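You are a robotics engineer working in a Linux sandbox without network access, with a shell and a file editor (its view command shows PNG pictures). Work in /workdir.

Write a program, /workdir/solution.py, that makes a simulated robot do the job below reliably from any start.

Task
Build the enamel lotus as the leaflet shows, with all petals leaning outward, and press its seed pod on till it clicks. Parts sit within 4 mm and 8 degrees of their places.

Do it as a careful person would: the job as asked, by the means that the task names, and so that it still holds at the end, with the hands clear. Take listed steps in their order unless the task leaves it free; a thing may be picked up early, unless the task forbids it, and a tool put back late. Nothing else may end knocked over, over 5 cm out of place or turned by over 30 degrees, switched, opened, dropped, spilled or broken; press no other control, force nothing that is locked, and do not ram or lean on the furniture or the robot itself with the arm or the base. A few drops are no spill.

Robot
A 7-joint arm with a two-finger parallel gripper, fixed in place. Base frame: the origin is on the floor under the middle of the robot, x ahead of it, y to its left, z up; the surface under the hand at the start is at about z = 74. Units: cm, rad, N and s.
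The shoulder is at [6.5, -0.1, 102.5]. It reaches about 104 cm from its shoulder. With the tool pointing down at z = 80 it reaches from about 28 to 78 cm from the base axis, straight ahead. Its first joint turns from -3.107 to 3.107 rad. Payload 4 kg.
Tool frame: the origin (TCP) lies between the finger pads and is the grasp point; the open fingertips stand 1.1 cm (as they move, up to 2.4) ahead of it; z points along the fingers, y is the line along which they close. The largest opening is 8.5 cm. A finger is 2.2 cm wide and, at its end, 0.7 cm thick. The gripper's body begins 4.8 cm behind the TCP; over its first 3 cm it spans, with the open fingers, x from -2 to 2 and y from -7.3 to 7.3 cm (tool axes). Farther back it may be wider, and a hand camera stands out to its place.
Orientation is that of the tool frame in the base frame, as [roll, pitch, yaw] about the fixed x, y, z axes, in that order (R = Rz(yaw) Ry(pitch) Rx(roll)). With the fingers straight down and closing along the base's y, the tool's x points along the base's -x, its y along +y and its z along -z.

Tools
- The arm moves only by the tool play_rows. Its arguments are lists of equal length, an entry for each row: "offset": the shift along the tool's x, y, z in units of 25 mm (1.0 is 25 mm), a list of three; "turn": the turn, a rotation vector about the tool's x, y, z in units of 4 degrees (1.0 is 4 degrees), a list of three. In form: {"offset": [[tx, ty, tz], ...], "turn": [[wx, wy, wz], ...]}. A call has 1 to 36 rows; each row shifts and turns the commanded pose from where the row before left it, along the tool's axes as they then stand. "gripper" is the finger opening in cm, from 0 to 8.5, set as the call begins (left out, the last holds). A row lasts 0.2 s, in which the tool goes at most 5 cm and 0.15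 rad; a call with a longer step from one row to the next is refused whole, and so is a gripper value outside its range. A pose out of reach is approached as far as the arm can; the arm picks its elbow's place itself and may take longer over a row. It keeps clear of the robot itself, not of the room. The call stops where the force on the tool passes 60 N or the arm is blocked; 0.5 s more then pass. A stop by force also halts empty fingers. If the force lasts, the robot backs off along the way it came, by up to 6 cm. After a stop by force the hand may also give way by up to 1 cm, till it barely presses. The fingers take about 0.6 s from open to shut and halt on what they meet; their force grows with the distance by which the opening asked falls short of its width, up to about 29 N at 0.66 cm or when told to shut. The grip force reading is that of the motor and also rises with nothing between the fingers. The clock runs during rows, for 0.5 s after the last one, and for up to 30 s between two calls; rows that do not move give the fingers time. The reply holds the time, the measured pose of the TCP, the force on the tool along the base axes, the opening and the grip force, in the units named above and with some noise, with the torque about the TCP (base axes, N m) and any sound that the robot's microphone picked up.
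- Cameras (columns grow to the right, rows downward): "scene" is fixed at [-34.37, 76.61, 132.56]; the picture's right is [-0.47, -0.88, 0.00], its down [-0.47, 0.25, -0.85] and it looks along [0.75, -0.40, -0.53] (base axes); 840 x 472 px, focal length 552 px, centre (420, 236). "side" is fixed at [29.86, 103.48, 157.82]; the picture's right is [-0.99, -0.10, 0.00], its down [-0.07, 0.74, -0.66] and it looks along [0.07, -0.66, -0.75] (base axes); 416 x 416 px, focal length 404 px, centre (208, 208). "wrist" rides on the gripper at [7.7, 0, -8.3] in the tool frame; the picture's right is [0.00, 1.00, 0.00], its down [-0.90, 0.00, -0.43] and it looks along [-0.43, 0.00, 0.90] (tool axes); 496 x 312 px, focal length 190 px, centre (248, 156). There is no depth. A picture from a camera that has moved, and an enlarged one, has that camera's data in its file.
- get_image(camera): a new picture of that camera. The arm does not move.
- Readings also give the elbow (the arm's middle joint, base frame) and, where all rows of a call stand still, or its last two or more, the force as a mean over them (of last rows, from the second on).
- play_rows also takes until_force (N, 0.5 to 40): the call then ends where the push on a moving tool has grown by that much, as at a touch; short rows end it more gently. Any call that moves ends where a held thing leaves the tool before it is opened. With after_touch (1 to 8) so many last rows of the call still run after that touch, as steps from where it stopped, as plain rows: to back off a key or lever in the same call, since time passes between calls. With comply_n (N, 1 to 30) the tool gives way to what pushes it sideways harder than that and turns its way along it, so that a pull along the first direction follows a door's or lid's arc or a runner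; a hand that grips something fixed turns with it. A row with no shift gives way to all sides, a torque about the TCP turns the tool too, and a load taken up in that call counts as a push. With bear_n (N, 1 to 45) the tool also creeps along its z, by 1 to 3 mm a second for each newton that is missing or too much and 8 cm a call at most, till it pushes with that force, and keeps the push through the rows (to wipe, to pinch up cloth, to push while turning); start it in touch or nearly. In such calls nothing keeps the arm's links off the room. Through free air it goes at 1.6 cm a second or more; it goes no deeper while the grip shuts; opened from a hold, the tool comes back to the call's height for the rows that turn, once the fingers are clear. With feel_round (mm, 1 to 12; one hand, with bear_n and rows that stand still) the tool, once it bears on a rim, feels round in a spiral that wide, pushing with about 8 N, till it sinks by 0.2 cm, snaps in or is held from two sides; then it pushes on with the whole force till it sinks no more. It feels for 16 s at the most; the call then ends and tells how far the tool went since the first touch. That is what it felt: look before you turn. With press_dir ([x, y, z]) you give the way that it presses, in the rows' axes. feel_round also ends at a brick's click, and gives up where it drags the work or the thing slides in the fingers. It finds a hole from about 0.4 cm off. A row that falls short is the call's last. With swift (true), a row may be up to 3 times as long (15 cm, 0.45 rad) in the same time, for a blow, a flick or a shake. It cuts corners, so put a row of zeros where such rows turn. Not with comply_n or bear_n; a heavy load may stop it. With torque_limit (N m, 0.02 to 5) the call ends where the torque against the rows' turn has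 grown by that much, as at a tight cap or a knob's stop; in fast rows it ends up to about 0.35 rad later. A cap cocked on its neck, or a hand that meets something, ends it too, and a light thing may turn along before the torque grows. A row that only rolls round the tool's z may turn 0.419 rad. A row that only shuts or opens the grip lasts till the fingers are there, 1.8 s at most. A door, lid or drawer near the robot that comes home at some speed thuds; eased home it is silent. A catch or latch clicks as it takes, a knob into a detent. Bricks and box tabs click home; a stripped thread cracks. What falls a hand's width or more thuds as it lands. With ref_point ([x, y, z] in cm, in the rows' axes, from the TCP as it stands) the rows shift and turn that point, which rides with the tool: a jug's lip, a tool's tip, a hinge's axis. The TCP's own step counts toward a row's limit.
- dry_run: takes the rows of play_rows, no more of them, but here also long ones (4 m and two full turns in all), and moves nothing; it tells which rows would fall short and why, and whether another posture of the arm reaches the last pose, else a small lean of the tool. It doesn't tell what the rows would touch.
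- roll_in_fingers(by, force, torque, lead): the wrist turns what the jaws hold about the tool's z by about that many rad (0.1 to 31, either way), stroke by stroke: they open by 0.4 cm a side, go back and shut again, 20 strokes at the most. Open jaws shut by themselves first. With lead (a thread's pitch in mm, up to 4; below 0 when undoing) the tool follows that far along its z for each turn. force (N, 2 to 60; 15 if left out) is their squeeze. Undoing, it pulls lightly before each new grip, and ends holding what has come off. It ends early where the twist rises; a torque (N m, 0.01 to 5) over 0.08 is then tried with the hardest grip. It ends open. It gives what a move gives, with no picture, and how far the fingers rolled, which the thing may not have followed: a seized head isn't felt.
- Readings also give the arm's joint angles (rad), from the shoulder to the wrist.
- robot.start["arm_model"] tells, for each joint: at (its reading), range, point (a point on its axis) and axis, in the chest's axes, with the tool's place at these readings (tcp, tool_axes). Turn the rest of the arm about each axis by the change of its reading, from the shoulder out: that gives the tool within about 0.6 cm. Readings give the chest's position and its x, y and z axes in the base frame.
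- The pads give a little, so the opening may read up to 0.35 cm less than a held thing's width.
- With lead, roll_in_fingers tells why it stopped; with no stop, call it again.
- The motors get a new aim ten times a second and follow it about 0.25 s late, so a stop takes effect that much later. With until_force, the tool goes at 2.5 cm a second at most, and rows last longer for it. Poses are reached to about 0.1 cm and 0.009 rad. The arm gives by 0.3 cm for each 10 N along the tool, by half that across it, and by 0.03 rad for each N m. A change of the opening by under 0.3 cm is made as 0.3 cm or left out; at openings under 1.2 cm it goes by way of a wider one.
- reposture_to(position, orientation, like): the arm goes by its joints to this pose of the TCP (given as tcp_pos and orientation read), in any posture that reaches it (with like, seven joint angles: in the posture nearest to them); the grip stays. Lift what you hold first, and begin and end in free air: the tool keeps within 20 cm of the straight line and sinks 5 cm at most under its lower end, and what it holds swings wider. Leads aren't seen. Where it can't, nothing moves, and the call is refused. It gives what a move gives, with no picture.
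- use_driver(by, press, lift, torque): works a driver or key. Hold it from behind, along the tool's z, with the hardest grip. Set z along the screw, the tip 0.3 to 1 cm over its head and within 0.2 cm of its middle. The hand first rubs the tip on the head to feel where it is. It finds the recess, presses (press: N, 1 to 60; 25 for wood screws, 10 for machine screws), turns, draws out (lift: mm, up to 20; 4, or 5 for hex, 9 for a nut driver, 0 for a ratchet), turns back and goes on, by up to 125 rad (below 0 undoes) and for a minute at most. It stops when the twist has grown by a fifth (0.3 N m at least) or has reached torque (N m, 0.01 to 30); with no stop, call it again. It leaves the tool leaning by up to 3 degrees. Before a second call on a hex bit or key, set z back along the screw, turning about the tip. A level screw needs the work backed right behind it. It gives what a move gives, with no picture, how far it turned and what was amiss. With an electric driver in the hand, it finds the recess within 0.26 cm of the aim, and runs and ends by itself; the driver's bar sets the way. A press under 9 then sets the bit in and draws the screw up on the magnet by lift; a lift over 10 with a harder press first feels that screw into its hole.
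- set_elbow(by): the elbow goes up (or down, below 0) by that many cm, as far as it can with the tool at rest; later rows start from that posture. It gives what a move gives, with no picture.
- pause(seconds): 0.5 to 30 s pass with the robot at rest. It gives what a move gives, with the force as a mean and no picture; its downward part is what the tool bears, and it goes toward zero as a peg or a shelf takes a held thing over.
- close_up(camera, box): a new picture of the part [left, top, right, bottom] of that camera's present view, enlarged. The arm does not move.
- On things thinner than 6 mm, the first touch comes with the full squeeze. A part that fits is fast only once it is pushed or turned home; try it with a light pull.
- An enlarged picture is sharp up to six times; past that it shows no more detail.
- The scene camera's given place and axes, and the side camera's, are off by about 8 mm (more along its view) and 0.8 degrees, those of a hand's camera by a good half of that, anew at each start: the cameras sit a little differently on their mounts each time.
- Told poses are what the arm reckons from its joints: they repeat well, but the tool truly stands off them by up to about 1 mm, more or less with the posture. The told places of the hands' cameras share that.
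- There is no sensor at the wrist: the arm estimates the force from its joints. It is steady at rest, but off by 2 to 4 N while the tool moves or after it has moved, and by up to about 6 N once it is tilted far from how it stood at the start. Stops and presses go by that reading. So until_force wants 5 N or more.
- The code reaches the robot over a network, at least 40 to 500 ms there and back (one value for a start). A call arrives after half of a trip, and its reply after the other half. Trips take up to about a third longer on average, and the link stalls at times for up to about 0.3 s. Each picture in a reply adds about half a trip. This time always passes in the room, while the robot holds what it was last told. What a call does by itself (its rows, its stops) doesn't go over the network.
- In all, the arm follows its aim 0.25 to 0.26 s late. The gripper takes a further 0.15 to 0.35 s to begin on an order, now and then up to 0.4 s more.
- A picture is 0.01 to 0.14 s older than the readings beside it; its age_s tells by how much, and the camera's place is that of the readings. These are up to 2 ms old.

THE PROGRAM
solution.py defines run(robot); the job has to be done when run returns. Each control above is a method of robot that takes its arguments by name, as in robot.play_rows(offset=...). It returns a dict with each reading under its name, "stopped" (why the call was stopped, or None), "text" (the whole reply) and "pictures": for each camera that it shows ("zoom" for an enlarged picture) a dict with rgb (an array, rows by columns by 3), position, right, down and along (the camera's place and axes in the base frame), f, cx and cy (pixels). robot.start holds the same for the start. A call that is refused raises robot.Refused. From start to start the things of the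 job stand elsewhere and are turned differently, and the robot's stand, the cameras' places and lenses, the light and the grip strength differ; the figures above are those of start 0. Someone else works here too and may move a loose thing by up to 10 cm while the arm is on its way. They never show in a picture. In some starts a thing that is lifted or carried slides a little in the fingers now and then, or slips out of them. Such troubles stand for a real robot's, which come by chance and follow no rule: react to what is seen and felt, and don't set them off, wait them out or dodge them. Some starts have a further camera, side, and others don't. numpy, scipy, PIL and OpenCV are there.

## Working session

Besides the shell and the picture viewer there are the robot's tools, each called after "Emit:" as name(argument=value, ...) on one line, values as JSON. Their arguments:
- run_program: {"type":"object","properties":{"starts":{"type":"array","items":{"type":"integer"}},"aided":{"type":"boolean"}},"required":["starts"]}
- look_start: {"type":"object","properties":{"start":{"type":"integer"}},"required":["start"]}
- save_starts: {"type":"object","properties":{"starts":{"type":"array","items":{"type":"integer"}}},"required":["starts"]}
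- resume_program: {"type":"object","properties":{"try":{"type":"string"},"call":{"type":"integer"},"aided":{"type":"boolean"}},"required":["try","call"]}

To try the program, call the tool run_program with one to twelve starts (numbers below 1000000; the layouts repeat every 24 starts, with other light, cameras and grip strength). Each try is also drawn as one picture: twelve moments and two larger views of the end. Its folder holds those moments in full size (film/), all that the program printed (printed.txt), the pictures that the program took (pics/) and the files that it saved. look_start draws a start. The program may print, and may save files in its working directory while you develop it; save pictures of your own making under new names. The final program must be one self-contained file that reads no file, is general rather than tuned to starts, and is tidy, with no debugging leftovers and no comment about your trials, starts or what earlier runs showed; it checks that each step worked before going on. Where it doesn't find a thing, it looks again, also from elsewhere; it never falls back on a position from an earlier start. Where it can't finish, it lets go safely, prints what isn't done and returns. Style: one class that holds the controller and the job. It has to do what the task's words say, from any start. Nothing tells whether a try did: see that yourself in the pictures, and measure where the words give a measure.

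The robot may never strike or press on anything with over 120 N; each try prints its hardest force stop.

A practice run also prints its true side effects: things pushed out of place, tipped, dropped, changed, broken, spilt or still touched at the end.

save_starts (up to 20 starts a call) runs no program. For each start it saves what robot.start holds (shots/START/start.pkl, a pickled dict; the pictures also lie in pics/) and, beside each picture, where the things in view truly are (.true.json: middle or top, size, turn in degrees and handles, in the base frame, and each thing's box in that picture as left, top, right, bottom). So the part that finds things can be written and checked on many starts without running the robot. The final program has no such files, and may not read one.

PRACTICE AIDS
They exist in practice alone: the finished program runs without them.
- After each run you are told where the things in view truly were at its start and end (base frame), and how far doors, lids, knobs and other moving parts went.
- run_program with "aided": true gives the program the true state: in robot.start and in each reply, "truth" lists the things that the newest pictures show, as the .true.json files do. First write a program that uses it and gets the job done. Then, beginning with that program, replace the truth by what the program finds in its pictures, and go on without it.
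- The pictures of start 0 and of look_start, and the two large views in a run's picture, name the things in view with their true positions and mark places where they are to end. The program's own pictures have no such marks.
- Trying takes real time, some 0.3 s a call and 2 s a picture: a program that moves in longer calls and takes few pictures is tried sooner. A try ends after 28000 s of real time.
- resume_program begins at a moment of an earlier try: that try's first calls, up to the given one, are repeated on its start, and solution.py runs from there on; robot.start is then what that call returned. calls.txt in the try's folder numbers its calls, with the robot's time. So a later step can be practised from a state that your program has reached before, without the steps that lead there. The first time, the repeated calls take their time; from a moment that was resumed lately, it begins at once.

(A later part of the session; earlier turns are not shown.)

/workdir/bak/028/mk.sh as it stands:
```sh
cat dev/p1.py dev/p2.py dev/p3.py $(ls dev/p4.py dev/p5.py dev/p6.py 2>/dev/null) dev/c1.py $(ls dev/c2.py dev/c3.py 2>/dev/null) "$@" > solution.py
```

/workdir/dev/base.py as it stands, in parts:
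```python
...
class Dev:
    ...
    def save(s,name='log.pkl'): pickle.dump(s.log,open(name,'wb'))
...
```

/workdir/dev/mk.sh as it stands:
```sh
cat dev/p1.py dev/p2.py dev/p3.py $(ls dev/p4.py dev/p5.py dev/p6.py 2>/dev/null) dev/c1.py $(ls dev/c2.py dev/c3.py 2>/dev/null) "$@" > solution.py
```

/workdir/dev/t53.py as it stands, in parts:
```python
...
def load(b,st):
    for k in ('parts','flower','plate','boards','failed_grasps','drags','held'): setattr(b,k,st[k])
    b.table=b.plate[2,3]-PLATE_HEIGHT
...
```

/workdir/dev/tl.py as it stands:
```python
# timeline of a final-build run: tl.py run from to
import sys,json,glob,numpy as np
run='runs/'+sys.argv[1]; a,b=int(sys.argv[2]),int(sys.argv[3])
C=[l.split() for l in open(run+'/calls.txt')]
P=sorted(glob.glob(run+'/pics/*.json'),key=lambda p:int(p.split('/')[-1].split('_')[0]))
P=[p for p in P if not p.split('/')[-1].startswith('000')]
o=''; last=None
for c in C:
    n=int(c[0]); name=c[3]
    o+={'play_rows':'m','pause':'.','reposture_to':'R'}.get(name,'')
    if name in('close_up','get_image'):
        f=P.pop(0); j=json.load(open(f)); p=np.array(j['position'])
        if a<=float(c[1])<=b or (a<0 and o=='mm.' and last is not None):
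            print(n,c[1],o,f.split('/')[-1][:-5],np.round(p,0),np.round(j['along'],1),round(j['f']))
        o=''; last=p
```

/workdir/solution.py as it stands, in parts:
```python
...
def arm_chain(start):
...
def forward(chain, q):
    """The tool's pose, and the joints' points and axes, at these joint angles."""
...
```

```bash
cd /workdir && sed -n '/^def arm_chain/,/^def posture_along/p' bak/038/solution.py; sed -n '/^def posture_along/,/^# ------/p' bak/038/solution.py | head -60; python3 dev/tl.py 039_start130 915 965; python3 dev/tl.py 039_start133 2525 2570; cat start0/pics/000_scene.json
```

```text
def arm_chain(start):
    model = start["arm_model"]
    chest = pose(np.array(start["chest axes"]).T, start["chest position"])
    tool = pose(Rotation.from_matrix(np.array(model["tool_axes"]).T).as_matrix(), model["tcp"])
    points = apply(chest, model["point"])
    limits = np.array(model["range"])
    limits[0] = limits[0].clip(-SHOULDER_TURN, SHOULDER_TURN)
    return Record(at=np.array(model["at"]), limits=limits, points=points, tool=chest @ tool,
                  axes=unit(model["axis"]) @ chest[:3, :3].T, shoulder=np.r_[points[0, :2], points[1, 2]])


def forward(chain, q):
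    """The tool's pose, and the joints' points and axes, at these joint angles."""
    R, shift, points, axes = np.eye(3), np.zeros(3), [], []
    for point, axis, angle in zip(chain.points, chain.axes, q - chain.at):
        points.append(R @ point + shift)
        axes.append(R @ axis)
        R = R @ rot(axis * angle)
        shift = points[-1] - R @ point
    return pose(R, shift) @ chain.tool, np.array(points), np.array(axes)


def solve_arm(chain, T, q, margin=0.06):
    """Joint angles near `q` that reach the pose, or None."""
    low, high = chain.limits.T + [[margin], [-margin]]
    q = np.clip(q, low, high)
    for _ in range(40):
        reached, points, axes = forward(chain, q)
        error = np.r_[T[:3, 3] - reached[:3, 3], 30 * rot_vector(T[:3, :3] @ reached[:3, :3].T)]
        if np.linalg.norm(error) < 0.05:
            return q
        J = np.vstack([np.cross(axes, reached[:3, 3] - points).T, 30 * axes.T])
        for _ in range(2):
            step = J.T @ np.linalg.solve(J @ J.T + 2 * np.eye(6), error)
            J[:, ((q <= low) & (step < 0)) | ((q >= high) & (step > 0))] = 0
        q = np.clip(q + step / max(1, np.abs(step).max() / 0.3), low, high)
    return None


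def plain_posture(chain, T):
    """Rough joint angles for a pose with the elbow on top, or None where it is out of reach."""
    wrist = T[:3, 3] - WRIST_BACK * T[:3, 2] - chain.shoulder
    out, distance = np.hypot(*wrist[:2]), np.linalg.norm(wrist)
    if out < 20 or not 28 < distance < 72:
        return None
    elbow = np.arccos((distance ** 2 - UPPER_ARM ** 2 - FOREARM ** 2) / (2 * UPPER_ARM * FOREARM))
    lean = np.arctan2(out, wrist[2]) - np.arctan2(FOREARM * np.sin(elbow), UPPER_ARM + FOREARM * np.cos(elbow))
    R = (rot([0, 0, heading(wrist)]) @ rot([0, lean + elbow, 0])).T @ T[:3, :3]
    bend = np.arccos(np.clip(R[2, 2], -1, 1))
    if bend > 1.85:
        return None
    side = 1 if R[0, 2] > -0.25 * abs(R[1, 2]) else -1
    twist = -heading(side * R[:, 2]) * min(1, bend / 0.7)
    R = (rot([0, 0, -twist]) @ rot([0, side * bend, 0])).T @ R
    return np.array([heading(wrist), lean, 0, elbow, twist, side * bend, -heading(-R[:, 0])])


def posture_along(chain, path):
def posture_along(chain, path):
    """Joint angles at the first pose of a path from which the arm can follow all of it, or None."""
    q = plain_posture(chain, path[-1])
    for T in path[::-1]:
        q = None if q is None else solve_arm(chain, T, q, margin=0.22)
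    return None if q is None or abs(q[2]) > 0.9 else q


def looking_pose(target, distance, side, slant, spin, above=0.28):
    """The tool's pose that puts the camera `distance` from the target.

    The camera stands toward the heading `side`, `slant` off the vertical. The picture's down points
    toward the heading `spin`, and the target shows `above` (rad) over its middle, clear of the fingers.
    """
    along = -np.sin(slant) * level(side) - np.cos(slant) * UP
    right = unit(np.cross(level(spin), along))
    camera = pose(np.c_[right, np.cross(along, right), along] @ rot([-above, 0, 0]), target - distance * along)
    return camera @ inverse(WRIST_CAMERA)


# ---------------------------------------------------------------- pictures
483 915.4 m. 539_zoom [ 5. 56. 93.] [ 0.5  0.5 -0.7] 376
487 920.3 mm. 543_zoom [ 5. 56. 91.] [ 0.5  0.5 -0.7] 367
490 923.4 m. 546_zoom [ 5. 56. 91.] [ 0.5  0.5 -0.7] 364
495 930.0 mmm. 552_zoom [ 1. 52. 93.] [ 0.5  0.5 -0.7] 425
504 955.4 mmRmmRm. 561_zoom [ 6. 56. 96.] [ 0.2  0.3 -0.9] 377
1252 2527.7 mm. 1334_zoom [10. 53. 91.] [ 0.5  0.5 -0.7] 367
1255 2530.5 m. 1337_zoom [10. 53. 91.] [ 0.5  0.5 -0.7] 365
1260 2536.6 mmm. 1342_zoom [ 6. 49. 92.] [ 0.5  0.5 -0.7] 425
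1269 2562.2 mmRmmRm. 1351_zoom [11. 53. 96.] [ 0.3  0.2 -0.9] 381
{"position": [-34.37, 76.61, 132.56], "right": [-0.4717, -0.8817, 0.0], "down": [-0.468, 0.2504, -0.8475], "along": [0.7473, -0.3998, -0.5307], "f": 551.6, "cx": 420.0, "cy": 236.0, "age_s": 0.084}
```

View /workdir/runs/039_start133/pics/000_scene.png

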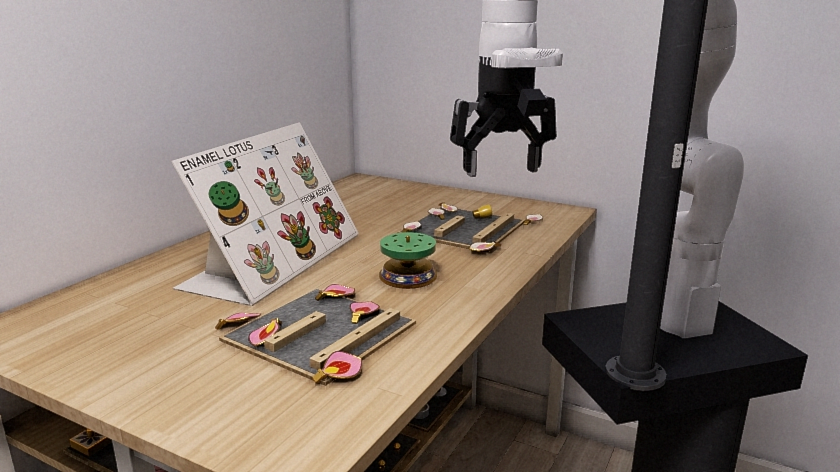

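```bash
cd /workdir && sed -n '/def fetch/,/def deliver/p' bak/038/solution.py | head -120; python3 - <<'E'
import json,numpy as np,pickle,importlib.util
j=json.load(open('runs/039_start133/pics/000_scene.json'))
def ray(u,v,z):
    d=np.array(j['along'])+np.array(j['right'])*(u-j['cx'])/j['f']+np.array(j['down'])*(v-j['cy'])/j['f']
    p=np.array(j['position']); t=(z-p[2])/d[2]; return (p+t*d).round(1),round(t,1)
for z in (72,74,76): print(z,'mast',ray(636,370,z),'base',ray(688,328,z),[ray(*c,z)[0] for c in ((543,313),(618,400),(806,354))])
print('radius', 17.5/j['f']*ray(636,370,74)[1])
spec=importlib.util.spec_from_file_location('s','bak/038/solution.py'); s=importlib.util.module_from_spec(spec); spec.loader.exec_module(s)
import glob
st=pickle.load(open(sorted(glob.glob('shots/*/start.pkl'))[0],'rb'))
ch=s.arm_chain(st); print(ch.limits, s.SHOULDER_TURN); np.set_printoptions(precision=1,suppress=True,linewidth=200)
a=np.array([1.874, 0.937, -0.34, 2.035, -1.276, -1.415, 0.3]); b=np.array([1.614, 0.354, -0.086, 1.445, 0.028, 1.304, 0.74])
for q in np.linspace(a,b,6):
    T,P,A=s.forward(ch,q); print(T[:3,3],'|',*P[1:])
E
```

```text
    def fetch(self, kind):
        """Takes up the part of this kind that is best to be had, or draws one into the open."""
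        if self.doubted_board is not None:
            self.examine(self.boards[self.doubted_board][:3, 3], 17)
        if not any(part.kind == kind for part in self.parts):
            self.search([kind])
        parts = [part for part in self.parts if part.kind == kind]
        if not parts:
            self.flower_in_doubt = True
            raise RuntimeError(f"a {NAMES[kind]} is not to be found")
        plan = self.plan(parts)
        drag = None if plan and plan.ease > LEAST_EASE else next(filter(None, map(self.plan_drag, parts)), None)
        if drag and (plan is None or sum(np.linalg.norm(spot - drag.spot) < 5 for spot, _ in self.drags) < 2):
            self.drag(drag)
        elif plan:
            self.take(plan)
        else:
            self.look_again(middle(parts[0]), 9)
            raise RuntimeError(f"no {NAMES[kind]} can be got at")

    def take(self, plan):
        grasp, part = plan.grasp, plan.grasp.part
        self.grip(grasp.shut + JAW_GAP)
        tried = grasp.tool
        there = self.come_near(part, shifted(tried, -BACK_OFF * tried[:3, 2]), plan.posture)
        plan = self.plan([part], near=tried) if there else None
        self.failed_grasps.append(tried)
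        if plan is None:
            return
        grasp = plan.grasp
        self.go(shifted(grasp.tool, -2.5 * grasp.tool[:3, 2]), gripper=grasp.shut + JAW_GAP, until_force=12)
        self.move(grasp.tool, step=0.4, until_force=8)
        width = self.grip(0) if np.linalg.norm(self.tool[:3, 3] - grasp.tool[:3, 3]) < 0.25 else 0.0
        if not grasp.shut - 0.7 < width < grasp.shut + 0.6:
            self.let_go(grasp.shut + JAW_GAP)
            self.look_again(middle(part), 9)
            raise RuntimeError(f"the fingers did not close on the {NAMES[part.kind]}")
        self.parts = [other for other in self.parts if other is not part]
        grip = inverse(self.tool) @ part.pose
        self.held = Record(kind=part.kind, shut=grasp.shut, grip=grip, rough=grip, sightings=[],
                           came_from=part.came_to, setbacks=0)
        self.go(shifted(self.aim, 3 * UP), step=0.5)
        self.failed_grasps.pop()
        self.draw_out()
        self.go(self.lifted(self.aim))

    def draw_out(self):
        """Where the hand or its part is under the flower, draws them sideways till they can rise past its petals."""
        under = self.extent(self.aim)
        if self.from_stand(under[under[:, 2] < self.plate[2, 3]]).min(initial=np.inf) > FLOWER_RADIUS + 1:
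            return
        points, body = self.obstacles(self.aim[:3, 3], 30), self.held_points()
        others, outward = cKDTree(points), heading(body.mean(0) - self.plate[:3, 3])

        def worth(shift):
            if solve_arm(self.chain, shifted(self.aim, shift), np.array(self.reading["joint angles"])) is None:
                return -np.inf
            room = min(min(others.query(body + step)[0].min() - 1, 0.3,
                           self.hand_gap(shifted(self.aim, step), self.hand, points))
                       for step in [shift / 2, *(shift + rise * UP for rise in range(11))])
            return room - 0.02 * np.linalg.norm(shift)

        shifts = [length * level(outward + side) for length, side in product((2, 4, 7), (0, 0.6, -0.6, 1.2, -1.2))]
        self.go(shifted(self.aim, max([0 * UP, *shifts], key=worth)), step=0.6, until_force=10)

    def drag(self, drag):
        """Puts the shut fingertips lightly on a part and draws it along."""
        self.grip(0)
        self.drags.append((drag.spot, drag.way))
        if not self.come_near(drag.part, drag.hover, drag.posture):
            return
        self.go(shifted(drag.tool, 0.8 * UP), until_force=8)
        self.move(shifted(drag.tool, -0.8 * UP), step=0.1, until_force=5)
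        self.move(drag.motion @ self.aim, step=0.25, bear_n=9, press_dir=self.down)
        self.move(shifted(self.aim, 3 * UP), step=0.6)
        self.rest()
        self.look_again(drag.spot + DRAG_LENGTH / 2 * drag.way, 9)

    def let_go(self, opening):
        """Opens the fingers a little and draws them back."""
        self.grip(min(opening, WIDE_OPEN))
        self.held = None
        self.move(shifted(self.aim, -2.0 * self.aim[:3, 2]), step=0.5)
        self.move(shifted(self.aim, (2 - BACK_OFF) * self.aim[:3, 2]), step=1.5)

    # ------------------------------------------------------------ placing

    def deliver(self):
72 mast (array([-0.7, 13.4, 72. ]), np.float64(106.2)) base (array([ 9.2, -4.2, 72. ]), np.float64(119.7)) [array([22.2, 18.8, 72. ]), array([-7.4, 20.9, 72. ]), array([ -4.4, -17.5,  72. ])]
74 mast (array([-3.5, 15.5, 74. ]), np.float64(102.4)) base (array([ 6.1, -1.5, 74. ]), np.float64(115.5)) [array([18.6, 20.7, 74. ]), array([-9.9, 22.7, 74. ]), array([ -7. , -14.3,  74. ])]
76 mast (array([-6.2, 17.6, 76. ]), np.float64(98.7)) base (array([ 3. ,  1.2, 76. ]), np.float64(111.3)) [array([15.1, 22.6, 76. ]), array([-12.4,  24.6,  76. ]), array([ -9.7, -11.1,  76. ])]
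radius 2.7637260950030846
[[-2.       2.     ]
 [-2.19911  2.19911]
 [-3.05433  3.05433]
 [ 0.03491  2.53073]
 [-3.05433  3.05433]
 [-2.04204  2.04204]
 [-3.05433  3.05433]] 2.0
[ 4.9 55.3 87.4] | [  6.5   0.2 102.5] [  2.1  16.6 114.9] [ -3.5  32.4 127.6] [-10.9  33.  108.1] [-14.3  33.5  98.1] [-3.9 45.3 92.3]
[-6.  63.7 86.6] | [  6.5   0.2 102.5] [  3.3  15.2 116.8] [ -1.1  29.8 131.3] [ -8.9  35.6 112.9] [-12.7  38.7 103.4] [-9.  52.2 94.3]
[-15.3  66.1  90.4] | [  6.5   0.1 102.5] [  4.5  13.6 118.5] [  1.2  26.7 134.7] [ -6.5  37.3 118.4] [-10.1  42.8 110.1] [-12.9  55.4  99.5]
[-17.9  62.4  94.5] | [  6.5   0.1 102.5] [  5.5  11.7 120. ] [  3.2  23.1 137.6] [ -3.6  37.8 124.5] [ -6.7  45.4 117.8] [-12.8  54.6 105.2]
[-11.7  55.4  98. ] | [  6.5   0.1 102.5] [  6.3   9.6 121.2] [  4.7  19.  140. ] [ -0.5  37.  130.8] [ -2.8  46.2 126.2] [ -7.6  51.2 110.9]
[  1.   46.1 104. ] | [  6.5   0.  102.5] [  6.9   7.4 122.2] [  5.9  14.6 142. ] [  2.6  34.6 137.3] [  1.3  44.8 134.9] [  1.1  45.5 118.2]
```

```bash
cd /workdir && cat > solution.py <<'E'
import numpy as np
from PIL import Image
def run(robot):
    for cam in robot.start["pictures"] or ("scene", "side"):
        pass
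    for cam in ("scene", "side"):
        try:
            p = robot.get_image(camera=cam)["pictures"][cam]
            Image.fromarray(p["rgb"]).save(f"at_{cam}.png")
        except Exception as e:
            print(cam, e)
    print(robot.dry_run(offset=[[0, 0, -1]], turn=[[0, 0, 0]])["text"])
    print(sorted(robot.start))
    print({k: v for k, v in robot.start.get("arm_model", {}).items()})
E
```

```text
(no output)
```

Emit:
resume_program(try="runs/039_start130", call=496)

```text
start 130: the program ran to its end; ended at 931 s after 3 calls; force stops 0; side effects: none; picture: runs/044_start130/film.png
truly, at the start (base frame, cm): lotus stand middle [37.6, 41.4, 78.5], turned 156.0 degrees; large petal middle [0.7, 63.3, 75.5], turned -127.0 degrees; large petal middle [18.9, 80.4, 74.5], turned -62.0 degrees; large petal middle [30.7, 64.7, 74.7], turned -42.0 degrees; large petal middle [7.4, 57.8, 75.5], turned -125.0 degrees; large petal middle [22.8, 67.7, 75.2], turned -67.0 degrees; small petal middle [67.9, 35.4, 75.2], turned -116.0 degrees; small petal middle [44.5, 23.2, 75.4], turned -144.0 degrees; small petal middle [66.6, 14.9, 75.3], turned 72.0 degrees; small petal middle [57.0, 26.7, 76.1], turned 99.0 degrees; small petal middle [61.8, 39.4, 75.3], turned 72.0 degrees; seed pod middle [80.1, 10.0, 75.5], turned -64.0 degrees; small petal board middle [60.8, 25.1, 75.2], turned -40.0 degrees; large petal board middle [14.6, 66.4, 75.2], turned -40.0 degrees
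truly, at the end (base frame, cm): lotus stand middle [37.6, 41.4, 78.5], turned 156.0 degrees; large petal middle [40.4, 47.9, 83.7], turned 66.0 degrees; large petal middle [31.4, 37.8, 83.7], turned -150.0 degrees; large petal middle [44.7, 40.7, 83.7], turned -6.0 degrees; large petal middle [39.1, 34.4, 83.7], turned -78.0 degrees; large petal middle [32.2, 46.1, 83.7], turned 138.0 degrees; small petal middle [67.9, 35.4, 75.2], turned -116.0 degrees; small petal middle [9.8, 60.8, 79.1], turned 50.0 degrees; small petal middle [41.0, 43.4, 84.4], turned 30.0 degrees; small petal middle [57.0, 26.7, 76.1], turned 99.0 degrees; small petal middle [33.7, 41.8, 84.4], turned 174.0 degrees; seed pod middle [80.1, 10.0, 75.5], turned -64.0 degrees; large petal board middle [14.5, 66.4, 75.2], turned -40.0 degrees
every row is in reach
['arm_model', 'chest axes', 'chest position', 'contact_force', 'elbow', 'grip_force', 'grip_width', 'joint angles', "joints allow a turn about the tool's z of", 'mean force', 'moment', 'orientation', 'pictures', 'stopped', 'stops so far', 'tcp_pos', 'text', 'time_s']
{'at': [0.90809, 0.30247, -0.03944, 1.60256, 0.01257, 1.23691, 2.19213], 'range': [[-3.05433, 3.05433], [-2.19911, 2.19911], [-3.05433, 3.05433], [0.03491, 2.53073], [-3.05433, 3.05433], [-2.04204, 2.04204], [-3.05433, 3.05433]], 'point': [[6.0, 0.0, -12.84], [6.42, -0.33, 0.0], [10.78, 4.22, 20.08], [14.12, 9.53, 40.17], [25.06, 25.92, 33.35], [30.87, 34.07, 29.88], [30.86, 34.08, 13.13]], 'axis': [[0.0, 0.0, 1.0], [-0.7883, 0.6153, 0.0], [-0.1832, -0.2348, -0.9546], [-0.8109, 0.5851, 0.0118], [-0.5497, -0.7684, 0.3277], [-0.8134, 0.5818, -0.0002], [-0.0001, 0.0001, 1.0]], 'slides': [False, False, False, False, False, False, False], 'tcp': [30.86, 34.07, -1.07], 'tool_axes':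 [[-1.0, -0.0005, -0.0001], [-0.0005, 1.0, -0.0001], [0.0001, -0.0001, -1.0]]}
```

```bash
cd /workdir && cp bak/038/solution.py solution.py && ls runs/044_start130 runs/044_start130/pics | head -20 && python3 - <<'E'
from PIL import Image
import glob
ims=[Image.open(p).convert('RGB') for p in sorted(glob.glob('runs/044_start130/at_*.png'))]
ims=[im.resize((im.width*2,im.height*2),Image.LANCZOS) if im.width<500 else im for im in ims]
M=Image.new('RGB',(sum(i.width for i in ims),max(i.height for i in ims))); x=0
for im in ims: M.paste(im,(x,0)); x+=im.width
M.save('v/a.png')
E
```

```text
runs/044_start130:
at_scene.png
at_side.png
calls.txt
film
film.png
pics
printed.txt
solution.py

runs/044_start130/pics:
550_scene.json
550_scene.png
551_side.json
551_side.png
```

View /workdir/v/a.png

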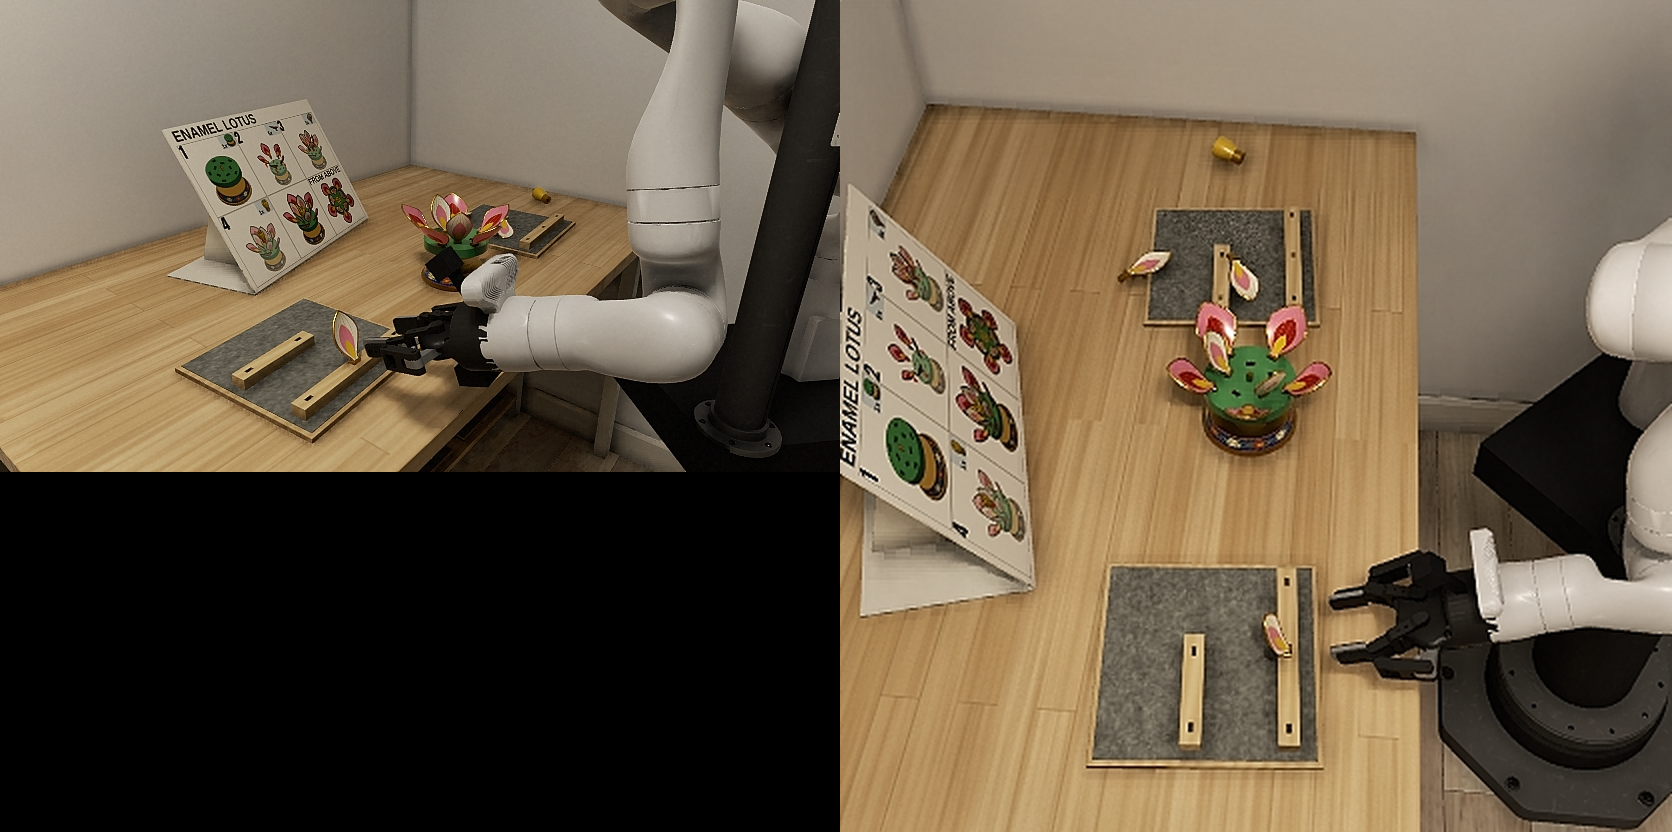

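```bash
cd /workdir && python3 - <<'E'
import json,numpy as np,glob,cv2
from PIL import Image
# mast edges from start pictures of the scene camera: dark vertical cylinder; fit axis (x,y) and radius
from scipy.optimize import least_squares
data=[]
for d in sorted(glob.glob('runs/03[89]_start*')):
    j=json.load(open(d+'/pics/000_scene.json')); im=np.array(Image.open(d+'/pics/000_scene.png').convert('RGB')).astype(float).mean(2)
    R=np.array([j['right'],j['down'],j['along']]); p=np.array(j['position'])
    def proj(P): c=R@(P-p); return j['f']*c[:2]/c[2]+[j['cx'],j['cy']],c[2]
    for z in (95,105,115,120):
        (u,v),dep=proj(np.array([-3.5,15.5,z]))
        v=int(round(v))
        if not(2<v<im.shape[0]-2 and 40<u<im.shape[1]-40): continue
        row=cv2.GaussianBlur(im[v-2:v+3].mean(0)[None],(0,0),0.7)[0]; u=int(u)
        c=u-15+np.argmin(cv2.blur(row[None],(15,1))[0][u-15:u+16]); thr=row[c]+25
        a=c
        while a>0 and row[a]<thr:a-=1
        b=c
        while b<len(row)-1 and row[b]<thr:b+=1
        if not 3<(b-a)*dep/j['f']<8: continue
        rays=[R.T@np.array([(x-j['cx'])/j['f'],(v-j['cy'])/j['f'],1]) for x in (a+.5,b-.5)]
        data.append((p[:2],[r[:2]/np.linalg.norm(r[:2]) for r in rays],d[-3:],z))
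def res(x): 
    return np.array([[r[0]*(x[1]-p[1])-r[1]*(x[0]-p[0])+s*x[2] for r,s in zip(rs,(1,-1))] for p,rs,_,_ in data]).ravel()
f=least_squares(res,[-3,15,2.5],loss='soft_l1'); print(len(data),f.x,np.std(f.fun))
print(np.round([d[0] for d in data[::4]],0).tolist())
for r,px in (('039_start130',(737,428)),):
    j=json.load(open('runs/'+r+'/pics/000_scene.json'))
    d=np.array(j['along'])+np.array(j['right'])*(px[0]-j['cx'])/j['f']+np.array(j['down'])*(px[1]-j['cy'])/j['f']
    p=np.array(j['position']); print(p+(75-p[2])/d[2]*d)
E
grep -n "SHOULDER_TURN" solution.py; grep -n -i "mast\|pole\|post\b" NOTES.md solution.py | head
```

```text
61 [-6.49152096 17.57741757  2.29512805] 0.9022951575139919
[[-46.0, 70.0], [-50.0, 49.0], [-177.0, 15.0], [-39.0, 72.0], [-43.0, 58.0], [35.0, 134.0], [-47.0, 43.0], [-60.0, 65.0], [-80.0, 68.0], [-54.0, 40.0], [-79.0, 73.0], [-48.0, 26.0], [-83.0, 65.0], [-50.0, 46.0], [-47.0, 37.0], [-36.0, 81.0]]
[-6.47048578 20.55328477 75.        ]
199:SHOULDER_TURN = 2.0  # Farther round, the upper arm comes to the robot's own mast.
282:    limits[0] = limits[0].clip(-SHOULDER_TURN, SHOULDER_TURN)
solution.py:199:SHOULDER_TURN = 2.0  # Farther round, the upper arm comes to the robot's own mast.
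```

```bash
cd /workdir && cat > dev/exp_mast.py <<'E'

def run(robot):
    np.set_printoptions(precision=2, suppress=True, linewidth=200)
    chain = arm_chain(robot.start)
    def go(q, tag):
        T = forward(chain, np.array(q))[0]
        try:
            r = robot.reposture_to(position=T[:3, 3].tolist(), orientation=Rotation.from_matrix(T[:3, :3]).as_euler("xyz").tolist(), like=[float(a) for a in q])
            print(tag, np.array(q), '->', r['joint angles'], 'F', r['contact_force'], 'stop:', r['stopped'], 't', r['time_s'], r.get('stops so far'))
            if r['stopped']: print(r['text'])
        except robot.Refused as e: print(tag, np.array(q), 'REFUSED', e)
    here = robot.start['joint angles']
    go([1.67, .35, 0, 1.45, 0, 1.3, .74], 'hub')
    for lean, elbow, w in ((1.0, 0.5, 1.3), (0.35, 1.45, 1.3)):
        go([1.4, lean, 0, elbow, 0, w, 0.7], 'base')
        for q0 in (1.6, 1.7, 1.8, 1.9, 2.0, 2.1):
            go([q0, lean, 0, elbow, 0, w, 0.7], 'scan')
        go([1.4, lean, 0, elbow, 0, w, 0.7], 'base')
E
sh dev/mk.sh dev/exp_mast.py
```

```text
(no output)
```

Emit:
resume_program(try="runs/039_start130", call=497)

```text
start 130: the program ran to its end; ended at 960 s after 17 calls; force stops 0; side effects: none; picture: runs/045_start130/film.png
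truly, at the start (base frame, cm): lotus stand middle [37.6, 41.4, 78.5], turned 156.0 degrees; large petal middle [0.7, 63.3, 75.5], turned -127.0 degrees; large petal middle [18.9, 80.4, 74.5], turned -62.0 degrees; large petal middle [30.7, 64.7, 74.7], turned -42.0 degrees; large petal middle [7.4, 57.8, 75.5], turned -125.0 degrees; large petal middle [22.8, 67.7, 75.2], turned -67.0 degrees; small petal middle [67.9, 35.4, 75.2], turned -116.0 degrees; small petal middle [44.5, 23.2, 75.4], turned -144.0 degrees; small petal middle [66.6, 14.9, 75.3], turned 72.0 degrees; small petal middle [57.0, 26.7, 76.1], turned 99.0 degrees; small petal middle [61.8, 39.4, 75.3], turned 72.0 degrees; seed pod middle [80.1, 10.0, 75.5], turned -64.0 degrees; small petal board middle [60.8, 25.1, 75.2], turned -40.0 degrees; large petal board middle [14.6, 66.4, 75.2], turned -40.0 degrees
truly, at the end (base frame, cm): lotus stand middle [37.6, 41.4, 78.5], turned 156.0 degrees; large petal middle [40.4, 47.9, 83.7], turned 66.0 degrees; large petal middle [31.4, 37.8, 83.7], turned -150.0 degrees; large petal middle [44.7, 40.7, 83.7], turned -6.0 degrees; large petal middle [39.1, 34.4, 83.7], turned -78.0 degrees; large petal middle [32.2, 46.1, 83.7], turned 138.0 degrees; small petal middle [67.9, 35.4, 75.2], turned -116.0 degrees; small petal middle [9.8, 60.8, 79.1], turned 50.0 degrees; small petal middle [41.0, 43.4, 84.4], turned 30.0 degrees; small petal middle [57.0, 26.7, 76.1], turned 99.0 degrees; small petal middle [33.7, 41.8, 84.4], turned 174.0 degrees; seed pod middle [80.1, 10.0, 75.5], turned -64.0 degrees; large petal board middle [14.5, 66.4, 75.2], turned -40.0 degrees
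hub [1.67 0.35 0.   1.45 0.   1.3  0.74] -> [1.625, 0.353, -0.065, 1.447, 0.023, 1.302, 0.716] F [3.1, 3.1, -1.7] stop: None t 940.0 1
base [1.4 1.  0.  0.5 0.  1.3 0.7] -> [1.396, 1.0, -0.007, 0.499, 0.0, 1.3, 0.703] F [1.2, 3.1, 0.9] stop: None t 943.4 1
scan [1.6 1.  0.  0.5 0.  1.3 0.7] -> [1.592, 1.0, -0.035, 0.501, 0.033, 1.3, 0.688] F [2.8, 3.8, 1.1] stop: None t 945.5 1
scan [1.7 1.  0.  0.5 0.  1.3 0.7] -> [1.689, 1.002, -0.051, 0.499, 0.051, 1.3, 0.686] F [1.0, 3.7, -0.8] stop: None t 946.6 1
scan [1.8 1.  0.  0.5 0.  1.3 0.7] -> [1.798, 1.0, -0.007, 0.501, 0.005, 1.3, 0.7] F [1.7, 2.3, -0.2] stop: None t 947.7 1
scan [1.9 1.  0.  0.5 0.  1.3 0.7] -> [1.894, 1.002, -0.03, 0.492, 0.028, 1.307, 0.695] F [2.1, 3.1, 0.6] stop: None t 949.5 1
scan [2.  1.  0.  0.5 0.  1.3 0.7] REFUSED it found no way there; nothing moved
scan [2.1 1.  0.  0.5 0.  1.3 0.7] REFUSED it found no way there; nothing moved
base [1.4 1.  0.  0.5 0.  1.3 0.7] -> [1.401, 1.004, 0.0, 0.494, 0.002, 1.306, 0.698] F [0.9, 1.8, -1.3] stop: None t 952.6 1
base [1.4  0.35 0.   1.45 0.   1.3  0.7 ] -> [1.382, 0.347, -0.028, 1.456, 0.012, 1.292, 0.693] F [1.9, 3.4, 0.5] stop: None t 956.6 1
scan [1.6  0.35 0.   1.45 0.   1.3  0.7 ] -> [1.569, 0.354, -0.047, 1.445, 0.017, 1.302, 0.684] F [2.6, 3.6, -1.8] stop: None t 957.8 1
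scan [1.7  0.35 0.   1.45 0.   1.3  0.7 ] REFUSED it found no way there; nothing moved
scan [1.8  0.35 0.   1.45 0.   1.3  0.7 ] REFUSED it found no way there; nothing moved
scan [1.9  0.35 0.   1.45 0.   1.3  0.7 ] REFUSED it found no way there; nothing moved
scan [2.   0.35 0.   1.45 0.   1.3  0.7 ] REFUSED it found no way there; nothing moved
scan [2.1  0.35 0.   1.45 0.   1.3  0.7 ] REFUSED it found no way there; nothing moved
base [1.4  0.35 0.   1.45 0.   1.3  0.7 ] -> [1.407, 0.351, 0.012, 1.449, -0.005, 1.3, 0.709] F [1.7, 3.8, -0.1] stop: None t 959.9 1
```

```bash
cd /workdir && grep -rl "blocked" runs/*/notes.txt 2>/dev/null | head; grep -rh "no way" runs/*/printed.txt | wc -l; cat > dev/exp_mast.py <<'E'

def run(robot):
    np.set_printoptions(precision=2, suppress=True, linewidth=200)
    chain = arm_chain(robot.start)
    def go(q):
        T = forward(chain, np.array(q))[0]
        try:
            r = robot.reposture_to(position=T[:3, 3].tolist(), orientation=Rotation.from_matrix(T[:3, :3]).as_euler("xyz").tolist(), like=[float(a) for a in q])
            if r['stopped']: print(r['text'])
            return np.array(r['joint angles'])
        except robot.Refused as e: return None
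    go([1.6, .9, -.3, 2.0, -1.27, -1.4, .3]); go([1.3, .35, 0, 1.45, 0, 1.3, .74])
    for lean, elbow, twist in ((0.15, 1.5, 0), (0.35, 1.45, 0), (0.5, 1.2, 0), (0.65, 1.0, 0), (0.8, 0.8, 0), (0.95, 0.55, 0), (0.35, 1.45, -0.6), (0.65, 1.0, -0.6), (0.8, 0.8, -0.6)):
        best = None
        go([1.4, lean, twist, elbow, 0, 1.3, 0.7])
        for q0 in np.arange(1.5, 2.05, 0.05):
            q = go([q0, lean, twist, elbow, 0, 1.3, 0.7])
            if q is None: break
            best = round(q0, 2), q
        print(lean, twist, 'last accepted', best)
        go([1.4, lean, twist, elbow, 0, 1.3, 0.7])
E
sh dev/mk.sh dev/exp_mast.py; grep -n "solve_arm\|posture_along\|\.hub(\|chain.limits" bak/038/solution.py; grep -n "SHOULDER_TURN" dev/*.py
```

```text
runs/026_start16/notes.txt
23
298:def solve_arm(chain, T, q, margin=0.06):
300:    low, high = chain.limits.T + [[margin], [-margin]]
333:def posture_along(chain, path):
337:        q = None if q is None else solve_arm(chain, T, q, margin=0.22)
1295:        solved = (solve_arm(self.chain, T, q) for _, T in sorted(choices, key=lambda choice: choice[0]))
1309:            routes += [[self.hub((here + there) / 2), there], [self.hub(here), self.hub(there), there]]
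1316:        exact = solve_arm(self.chain, target, posture)
1372:            posture = posture_along(self.chain, [T]) if self.clearance(T) > -0.5 else None
1554:        return posture_along(self.chain, path)
1631:        posture = posture_along(self.chain, [self.raised(T, 10), shifted(T, 3 * UP), T])
1681:            if passes(path[::-1]) and (posture := posture_along(self.chain, path)) is not None:
1717:                    and posture_along(self.chain, [*path, end]) is not None):
1994:            if solve_arm(self.chain, shifted(self.aim, shift), np.array(self.reading["joint angles"])) is None:
2083:            if solve_arm(self.chain, view.tool, posture, 0.2) is None or self.clearance(view.tool) < 0:
2182:            posture = posture_along(self.chain, [shifted(T, 18 * UP), T])
dev/p2.py:7:SHOULDER_TURN = 2.0  # Farther round, the upper arm comes to the robot's own mast.
dev/p2.py:90:    limits[0] = limits[0].clip(-SHOULDER_TURN, SHOULDER_TURN)
```

Emit:
resume_program(try="runs/039_start130", call=497)

```text
start 130: the program ran to its end; ended at 1030 s after 81 calls; force stops 0; side effects: none; picture: runs/046_start130/film.png
truly, at the start (base frame, cm): lotus stand middle [37.6, 41.4, 78.5], turned 156.0 degrees; large petal middle [0.7, 63.3, 75.5], turned -127.0 degrees; large petal middle [18.9, 80.4, 74.5], turned -62.0 degrees; large petal middle [30.7, 64.7, 74.7], turned -42.0 degrees; large petal middle [7.4, 57.8, 75.5], turned -125.0 degrees; large petal middle [22.8, 67.7, 75.2], turned -67.0 degrees; small petal middle [67.9, 35.4, 75.2], turned -116.0 degrees; small petal middle [44.5, 23.2, 75.4], turned -144.0 degrees; small petal middle [66.6, 14.9, 75.3], turned 72.0 degrees; small petal middle [57.0, 26.7, 76.1], turned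 99.0 degrees; small petal middle [61.8, 39.4, 75.3], turned 72.0 degrees; seed pod middle [80.1, 10.0, 75.5], turned -64.0 degrees; small petal board middle [60.8, 25.1, 75.2], turned -40.0 degrees; large petal board middle [14.6, 66.4, 75.2], turned -40.0 degrees
truly, at the end (base frame, cm): lotus stand middle [37.6, 41.4, 78.5], turned 156.0 degrees; large petal middle [40.4, 47.9, 83.7], turned 66.0 degrees; large petal middle [31.4, 37.8, 83.7], turned -150.0 degrees; large petal middle [44.7, 40.7, 83.7], turned -6.0 degrees; large petal middle [39.1, 34.4, 83.7], turned -78.0 degrees; large petal middle [32.2, 46.1, 83.7], turned 138.0 degrees; small petal middle [67.9, 35.4, 75.2], turned -116.0 degrees; small petal middle [9.8, 60.8, 79.1], turned 50.0 degrees; small petal middle [41.0, 43.4, 84.4], turned 30.0 degrees; small petal middle [57.0, 26.7, 76.1], turned 99.0 degrees; small petal middle [33.7, 41.8, 84.4], turned 174.0 degrees; seed pod middle [80.1, 10.0, 75.5], turned -64.0 degrees; large petal board middle [14.5, 66.4, 75.2], turned -40.0 degrees
0.15 0 last accepted None
0.35 0 last accepted (np.float64(1.65), array([ 1.62,  0.35, -0.05,  1.45,  0.02,  1.3 ,  0.68]))
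0.5 0 last accepted (np.float64(1.65), array([ 1.67,  0.5 ,  0.04,  1.2 , -0.02,  1.3 ,  0.71]))
0.65 0 last accepted (np.float64(1.8), array([ 1.78,  0.65, -0.04,  0.99,  0.03,  1.31,  0.68]))
0.8 0 last accepted (np.float64(1.95), array([ 1.93,  0.8 , -0.05,  0.79,  0.04,  1.31,  0.68]))
0.95 0 last accepted (np.float64(1.9), array([ 1.89,  0.95, -0.04,  0.55,  0.03,  1.31,  0.69]))
0.35 -0.6 last accepted (np.float64(1.5), array([ 1.51,  0.35, -0.59,  1.45, -0.  ,  1.31,  0.7 ]))
0.65 -0.6 last accepted (np.float64(1.8), array([ 1.79,  0.65, -0.63,  1.  ,  0.02,  1.3 ,  0.69]))
0.8 -0.6 last accepted (np.float64(1.95), array([ 1.95,  0.8 , -0.6 ,  0.8 ,  0.  ,  1.3 ,  0.69]))
```

```bash
cd /workdir && grep -n -B3 -A3 "blocked" runs/026_start16/notes.txt | cut -c1-240; ls dev; ls runs/*/log.pkl | wc -l; ls runs/*/log.pkl | tail -40 | tr '\n' ' '; sed -n 1,14p dev/p2.py; sed -n 1540,1640p bak/038/solution.py; nproc
```

```text
258-1380 v143   push 0.8 res [-0.02  0.02] reached 0.81
259-1383 v144   push 1.35 res None reached 1.36
260-1389 v144 plan small [10.49 62.72 79.86] -> stand shut 4.2 worth 0.52 0.52 tilt 3 grip [2.   0.   4.72] [-180.    0. -180.]
261:1401 v144   reposture the arm was blocked (arm near the robot's body); the commanded pose is now the measured one [-10.48, 56.41, 93.55]
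262-1401 v144 SETBACK the arm was stopped on its way
263-1402 v144 plan small [10.49 62.72 79.86] -> stand shut 4.2 worth 0.52 0.52 tilt 3 grip [2.   0.   4.72] [-180.    0. -180.]
264-1414 v145  renew True [0.05 0.   0.  ] 0.0
D0.npy
base.py
c1.py
c2.py
c2_old.txt
c3.py
c3_022.txt
c3_old.txt
cal.py
dbg.py
dbg2.py
e1.py
e2.py
e3.py
e4.py
e5.py
e6.py
e7.py
e8.py
e9.py
ed.py
exp_mast.py
f1.py
first.pkl
fitmodel.py
fitpod.py
fv.py
held27.pkl
ins.py
ins_022.pkl
ins_fits.pkl
jolt.py
mk.sh
mkins.py
model_L.pkl
model_S.pkl
mon.py
moved.py
off.py
ov.py
ov2.py
p1.py
p2.py
p3.py
p3_old.py
p4.py
p5.py
p6.py
parts.pkl
podfirst.py
podviews.pkl
sh.py
shapes.txt
show.py
slips.py
solution_022.txt
t1.py
t10.py
t11.py
t12.py
t13.py
t14.py
t15.py
t16.py
t17.py
t18.py
t19.py
t2.py
t20.py
t21.py
t22.pkl
t22.py
t23.py
t24.py
t25.py
t26.py
t27.py
t28.py
t29.py
t3.py
t30.py
t31.py
t32.py
t33.py
t34.py
t35.py
t36.py
t37.py
t38.py
t39.py
t4.py
t40.py
t41.py
t42.py
t43.py
t44.py
t45.py
t46.py
t47.py
t48.py
t49.py
t5.py
t50.py
t51.py
t52.py
t53.py
t54.py
t55.py
t56.py
t57.py
t58.py
t59.py
t6.py
t7.py
t8.py
t9.py
tl.py
under.py
142
runs/027_start38/log.pkl runs/027_start49/log.pkl runs/027_start50/log.pkl runs/027_start51/log.pkl runs/027_start53/log.pkl runs/027_start58/log.pkl runs/027_start59/log.pkl runs/028_start21/log.pkl runs/028_start50/log.pkl runs/028_start53/log.pkl runs/028_start60/log.pkl runs/028_start61/log.pkl runs/028_start62/log.pkl runs/028_start63/log.pkl runs/028_start64/log.pkl runs/028_start65/log.pkl runs/028_start66/log.pkl runs/028_start67/log.pkl runs/028_start68/log.pkl runs/029_start69/log.pkl runs/029_start70/log.pkl runs/029_start71/log.pkl runs/029_start72/log.pkl runs/029_start73/log.pkl runs/029_start74/log.pkl runs/029_start75/log.pkl runs/029_start76/log.pkl runs/029_start77/log.pkl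 runs/029_start78/log.pkl runs/029_start79/log.pkl runs/029_start80/log.pkl runs/033_start93/log.pkl runs/033_start96/log.pkl runs/033_start99/log.pkl runs/034_start82/log.pkl runs/034_start88/log.pkl runs/034_start93/log.pkl runs/034_start99/log.pkl runs/037_start111/log.pkl runs/037_start121/log.pkl 

# ---------------------------------------------------------------- the hand and the arm

WRIST_BACK, UPPER_ARM, FOREARM = 30.95, 42.08, 31.43
WIDE_OPEN, BACK_OFF, WALL_MARGIN = 8.5, 6.0, 2.0
SHOULDER_TURN = 2.0  # Farther round, the upper arm comes to the robot's own mast.

# The wrist camera's nominal place in the tool frame.
WRIST_CAMERA = pose(rot([0, -0.4444, 0]) @ rot([0, 0, np.pi / 2]), [7.668, 0, -8.29])


def fingertip(opening):
    """How far the fingertips stand ahead of the TCP."""
        return sorted(found, key=lambda grasp: -grasp.worth)

    def grasp_posture(self, grasp):
        """The posture from which the arm can carry out a grasp, or None."""
        T = grasp.tool
        if plain_posture(self.chain, T) is None:
            return None
        hand = hand_boxes(round(grasp.shut + JAW_GAP, 1), grasp.shut)
        points = self.obstacles(T[:3, 3], 45, grasp.part)[::2]
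        back = shifted(T, -BACK_OFF * T[:3, 2])
        path = [self.raised(back, 6), back, T, shifted(T, 3 * UP)]
        margin = self.margin_at(grasp.part)
        if any(self.hand_gap(step, hand, points, margin) < 0 for step in [self.raised(T, 10), *path]):
            return None
        return posture_along(self.chain, path)

    def goals(self, kind, came_to, skip=None):
        """The free places where a part of this kind may go, each with a cost.

        They are on the stand, in a rack, on the table, or, for the pod, on its end on the table.
        Those like the place that it last came to cost more, by varying amounts, so that no try repeats itself.
        """
        spins, body, goals = rad(np.arange(0, 360, 15)), MODELS[kind].body, []

        def add(on, key, poses, costs):
            out = np.linalg.norm(poses[0][:2, 3] - self.chain.shoulder[:2])
            detour = DETOUR[on] + (on != "stand") * 0.01 * max(0, abs(out - 55) - 7)
            points = self.obstacles(poses[0][:3, 3], 48, skip)
            costs = detour + np.array(costs) + (on == came_to) * self.random.uniform(0.8, 1.5, len(poses))
            goals.extend(Record(kind=kind, on=on, key=key, pose=T, points=points, cost=cost)
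                         for T, cost in zip(poses, costs))

        if kind == "pod":
            add("stand", (kind, 0), [self.plate @ flat_pose((0, 0, 0), spin) for spin in spins], 0 * spins)
        else:
            for k, slot in enumerate(slot_poses(kind)):
                if (kind, k) not in self.flower:
                    add("stand", (kind, k), [self.plate @ slot], [0])
            loose = cKDTree(self.other_points(skip))
            for k, board in enumerate(self.boards):
                for T in self.rack_slots(board):
                    if min(loose.query(apply(T, body) + rise * UP)[0].min() for rise in (0, 3)) > 1.5:
                        add("rack", k, [T], [0.4 * (k == self.doubted_board)])
        for spot, cramped in self.free_spots(skip):
            inward = heading(self.chain.shoulder - spot)
            for T, cost in laid_down(kind):
                add("table", None, [flat_pose(spot, inward + spin) @ T for spin in spins[::2]],
                    cost + cramped + 0.1 * np.abs(np.abs(spins[::2] - np.pi) - 2.0))
            if kind == "pod":
                add("end", None, [flat_pose(spot, spin) for spin in spins], cramped + 0 * spins)
        return goals

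    def free_spots(self, skip=None):
        """A few level places within easy reach, each with a cost for the room that it lacks round it."""
        spots = apply(self.top.frame, grid(np.arange(self.top.ends[0] + 16, self.top.ends[1] - 16, 1.0),
                                           np.arange(10, 44, 1.0), [0.0]))
        spots[:, 2] = self.floor(spots)
        points = self.obstacles(spots.mean(0), 200, skip)
        room = [cKDTree(points[points[:, 2] > self.table + height, :2]).query(spots[:, :2])[0] + spare
                for height, spare in ((0, 2.0 * (spots[:, 2] > self.table)), (FELT_HEIGHT, 0))]
        room = np.min([*room, leaflet_distance(self.leaflet, spots) - 8, self.from_stand(spots) - 12], axis=0)
        room[spots[:, 2] > self.table + FELT_HEIGHT + 0.1] = 0
        out = np.linalg.norm(spots[:, :2] - self.chain.shoulder[:2], axis=1)
        worth = np.minimum(room, 7) - 0.1 * np.abs(out - 55) - 0.3 * np.maximum(0, out - 70)
        worth -= 0.15 * np.maximum(0, 20 - self.from_edge(spots))
        found = []
        while len(found) < 3 and (not found or worth.max() > 2):
            k = worth.argmax()
            found.append((spots[k], 0.5 * max(0, 6 - room[k])))
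            worth[np.linalg.norm(spots - spots[k], axis=1) < 12] = 0
        return found

    def placing(self, grip, shut, goal, least):
        """What it is worth to put a part held like this at a goal, and the posture for it; None if under `least`."""
        T = goal.pose @ inverse(grip)
        tilt = angle_between(T[:3, 2], -UP)
        worth = -goal.cost - 0.12 * tilt ** 2
        if goal.on in ("stand", "rack"):
            steepness = unit((T @ WRIST_CAMERA)[:3, 3] - goal.pose[:3, 3])[2]
            worth -= 0.6 * ramp(steepness, 0.7, 0.45)
            if steepness < 0.45 or (goal.kind == "pod" and tilt > 0.2) or not in_plain_view(goal.kind, grip, shut):
                return None
        if worth <= least or tilt > 1.25 or plain_posture(self.chain, T) is None:
            return None
        hand = hand_boxes(round(shut + RELEASE_GAP, 1), shut)
        gap = self.hand_gap(T, hand, goal.points)
        if gap > -0.05:
            gap = min(gap, *(self.hand_gap(shifted(T, rise * UP), hand, goal.points) for rise in (1.2, 3, 7)))
        worth += 0.0 if goal.on == "table" else 1.5 * min(gap - 0.25, 0)
        if gap < (-0.05 if goal.on == "stand" else 0.03) or worth <= least:
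            return None
        posture = posture_along(self.chain, [self.raised(T, 10), shifted(T, 3 * UP), T])
        return None if posture is None else Record(goal=goal, worth=worth, posture=posture)

    def best_placing(self, grip, shut, goals, least=-9.0):
        best = None
        for goal in sorted(goals, key=lambda goal: goal.cost):
            if -goal.cost <= least:
                break
            best = self.placing(grip, shut, goal, least) or best
            least = best.worth if best else least
2
```

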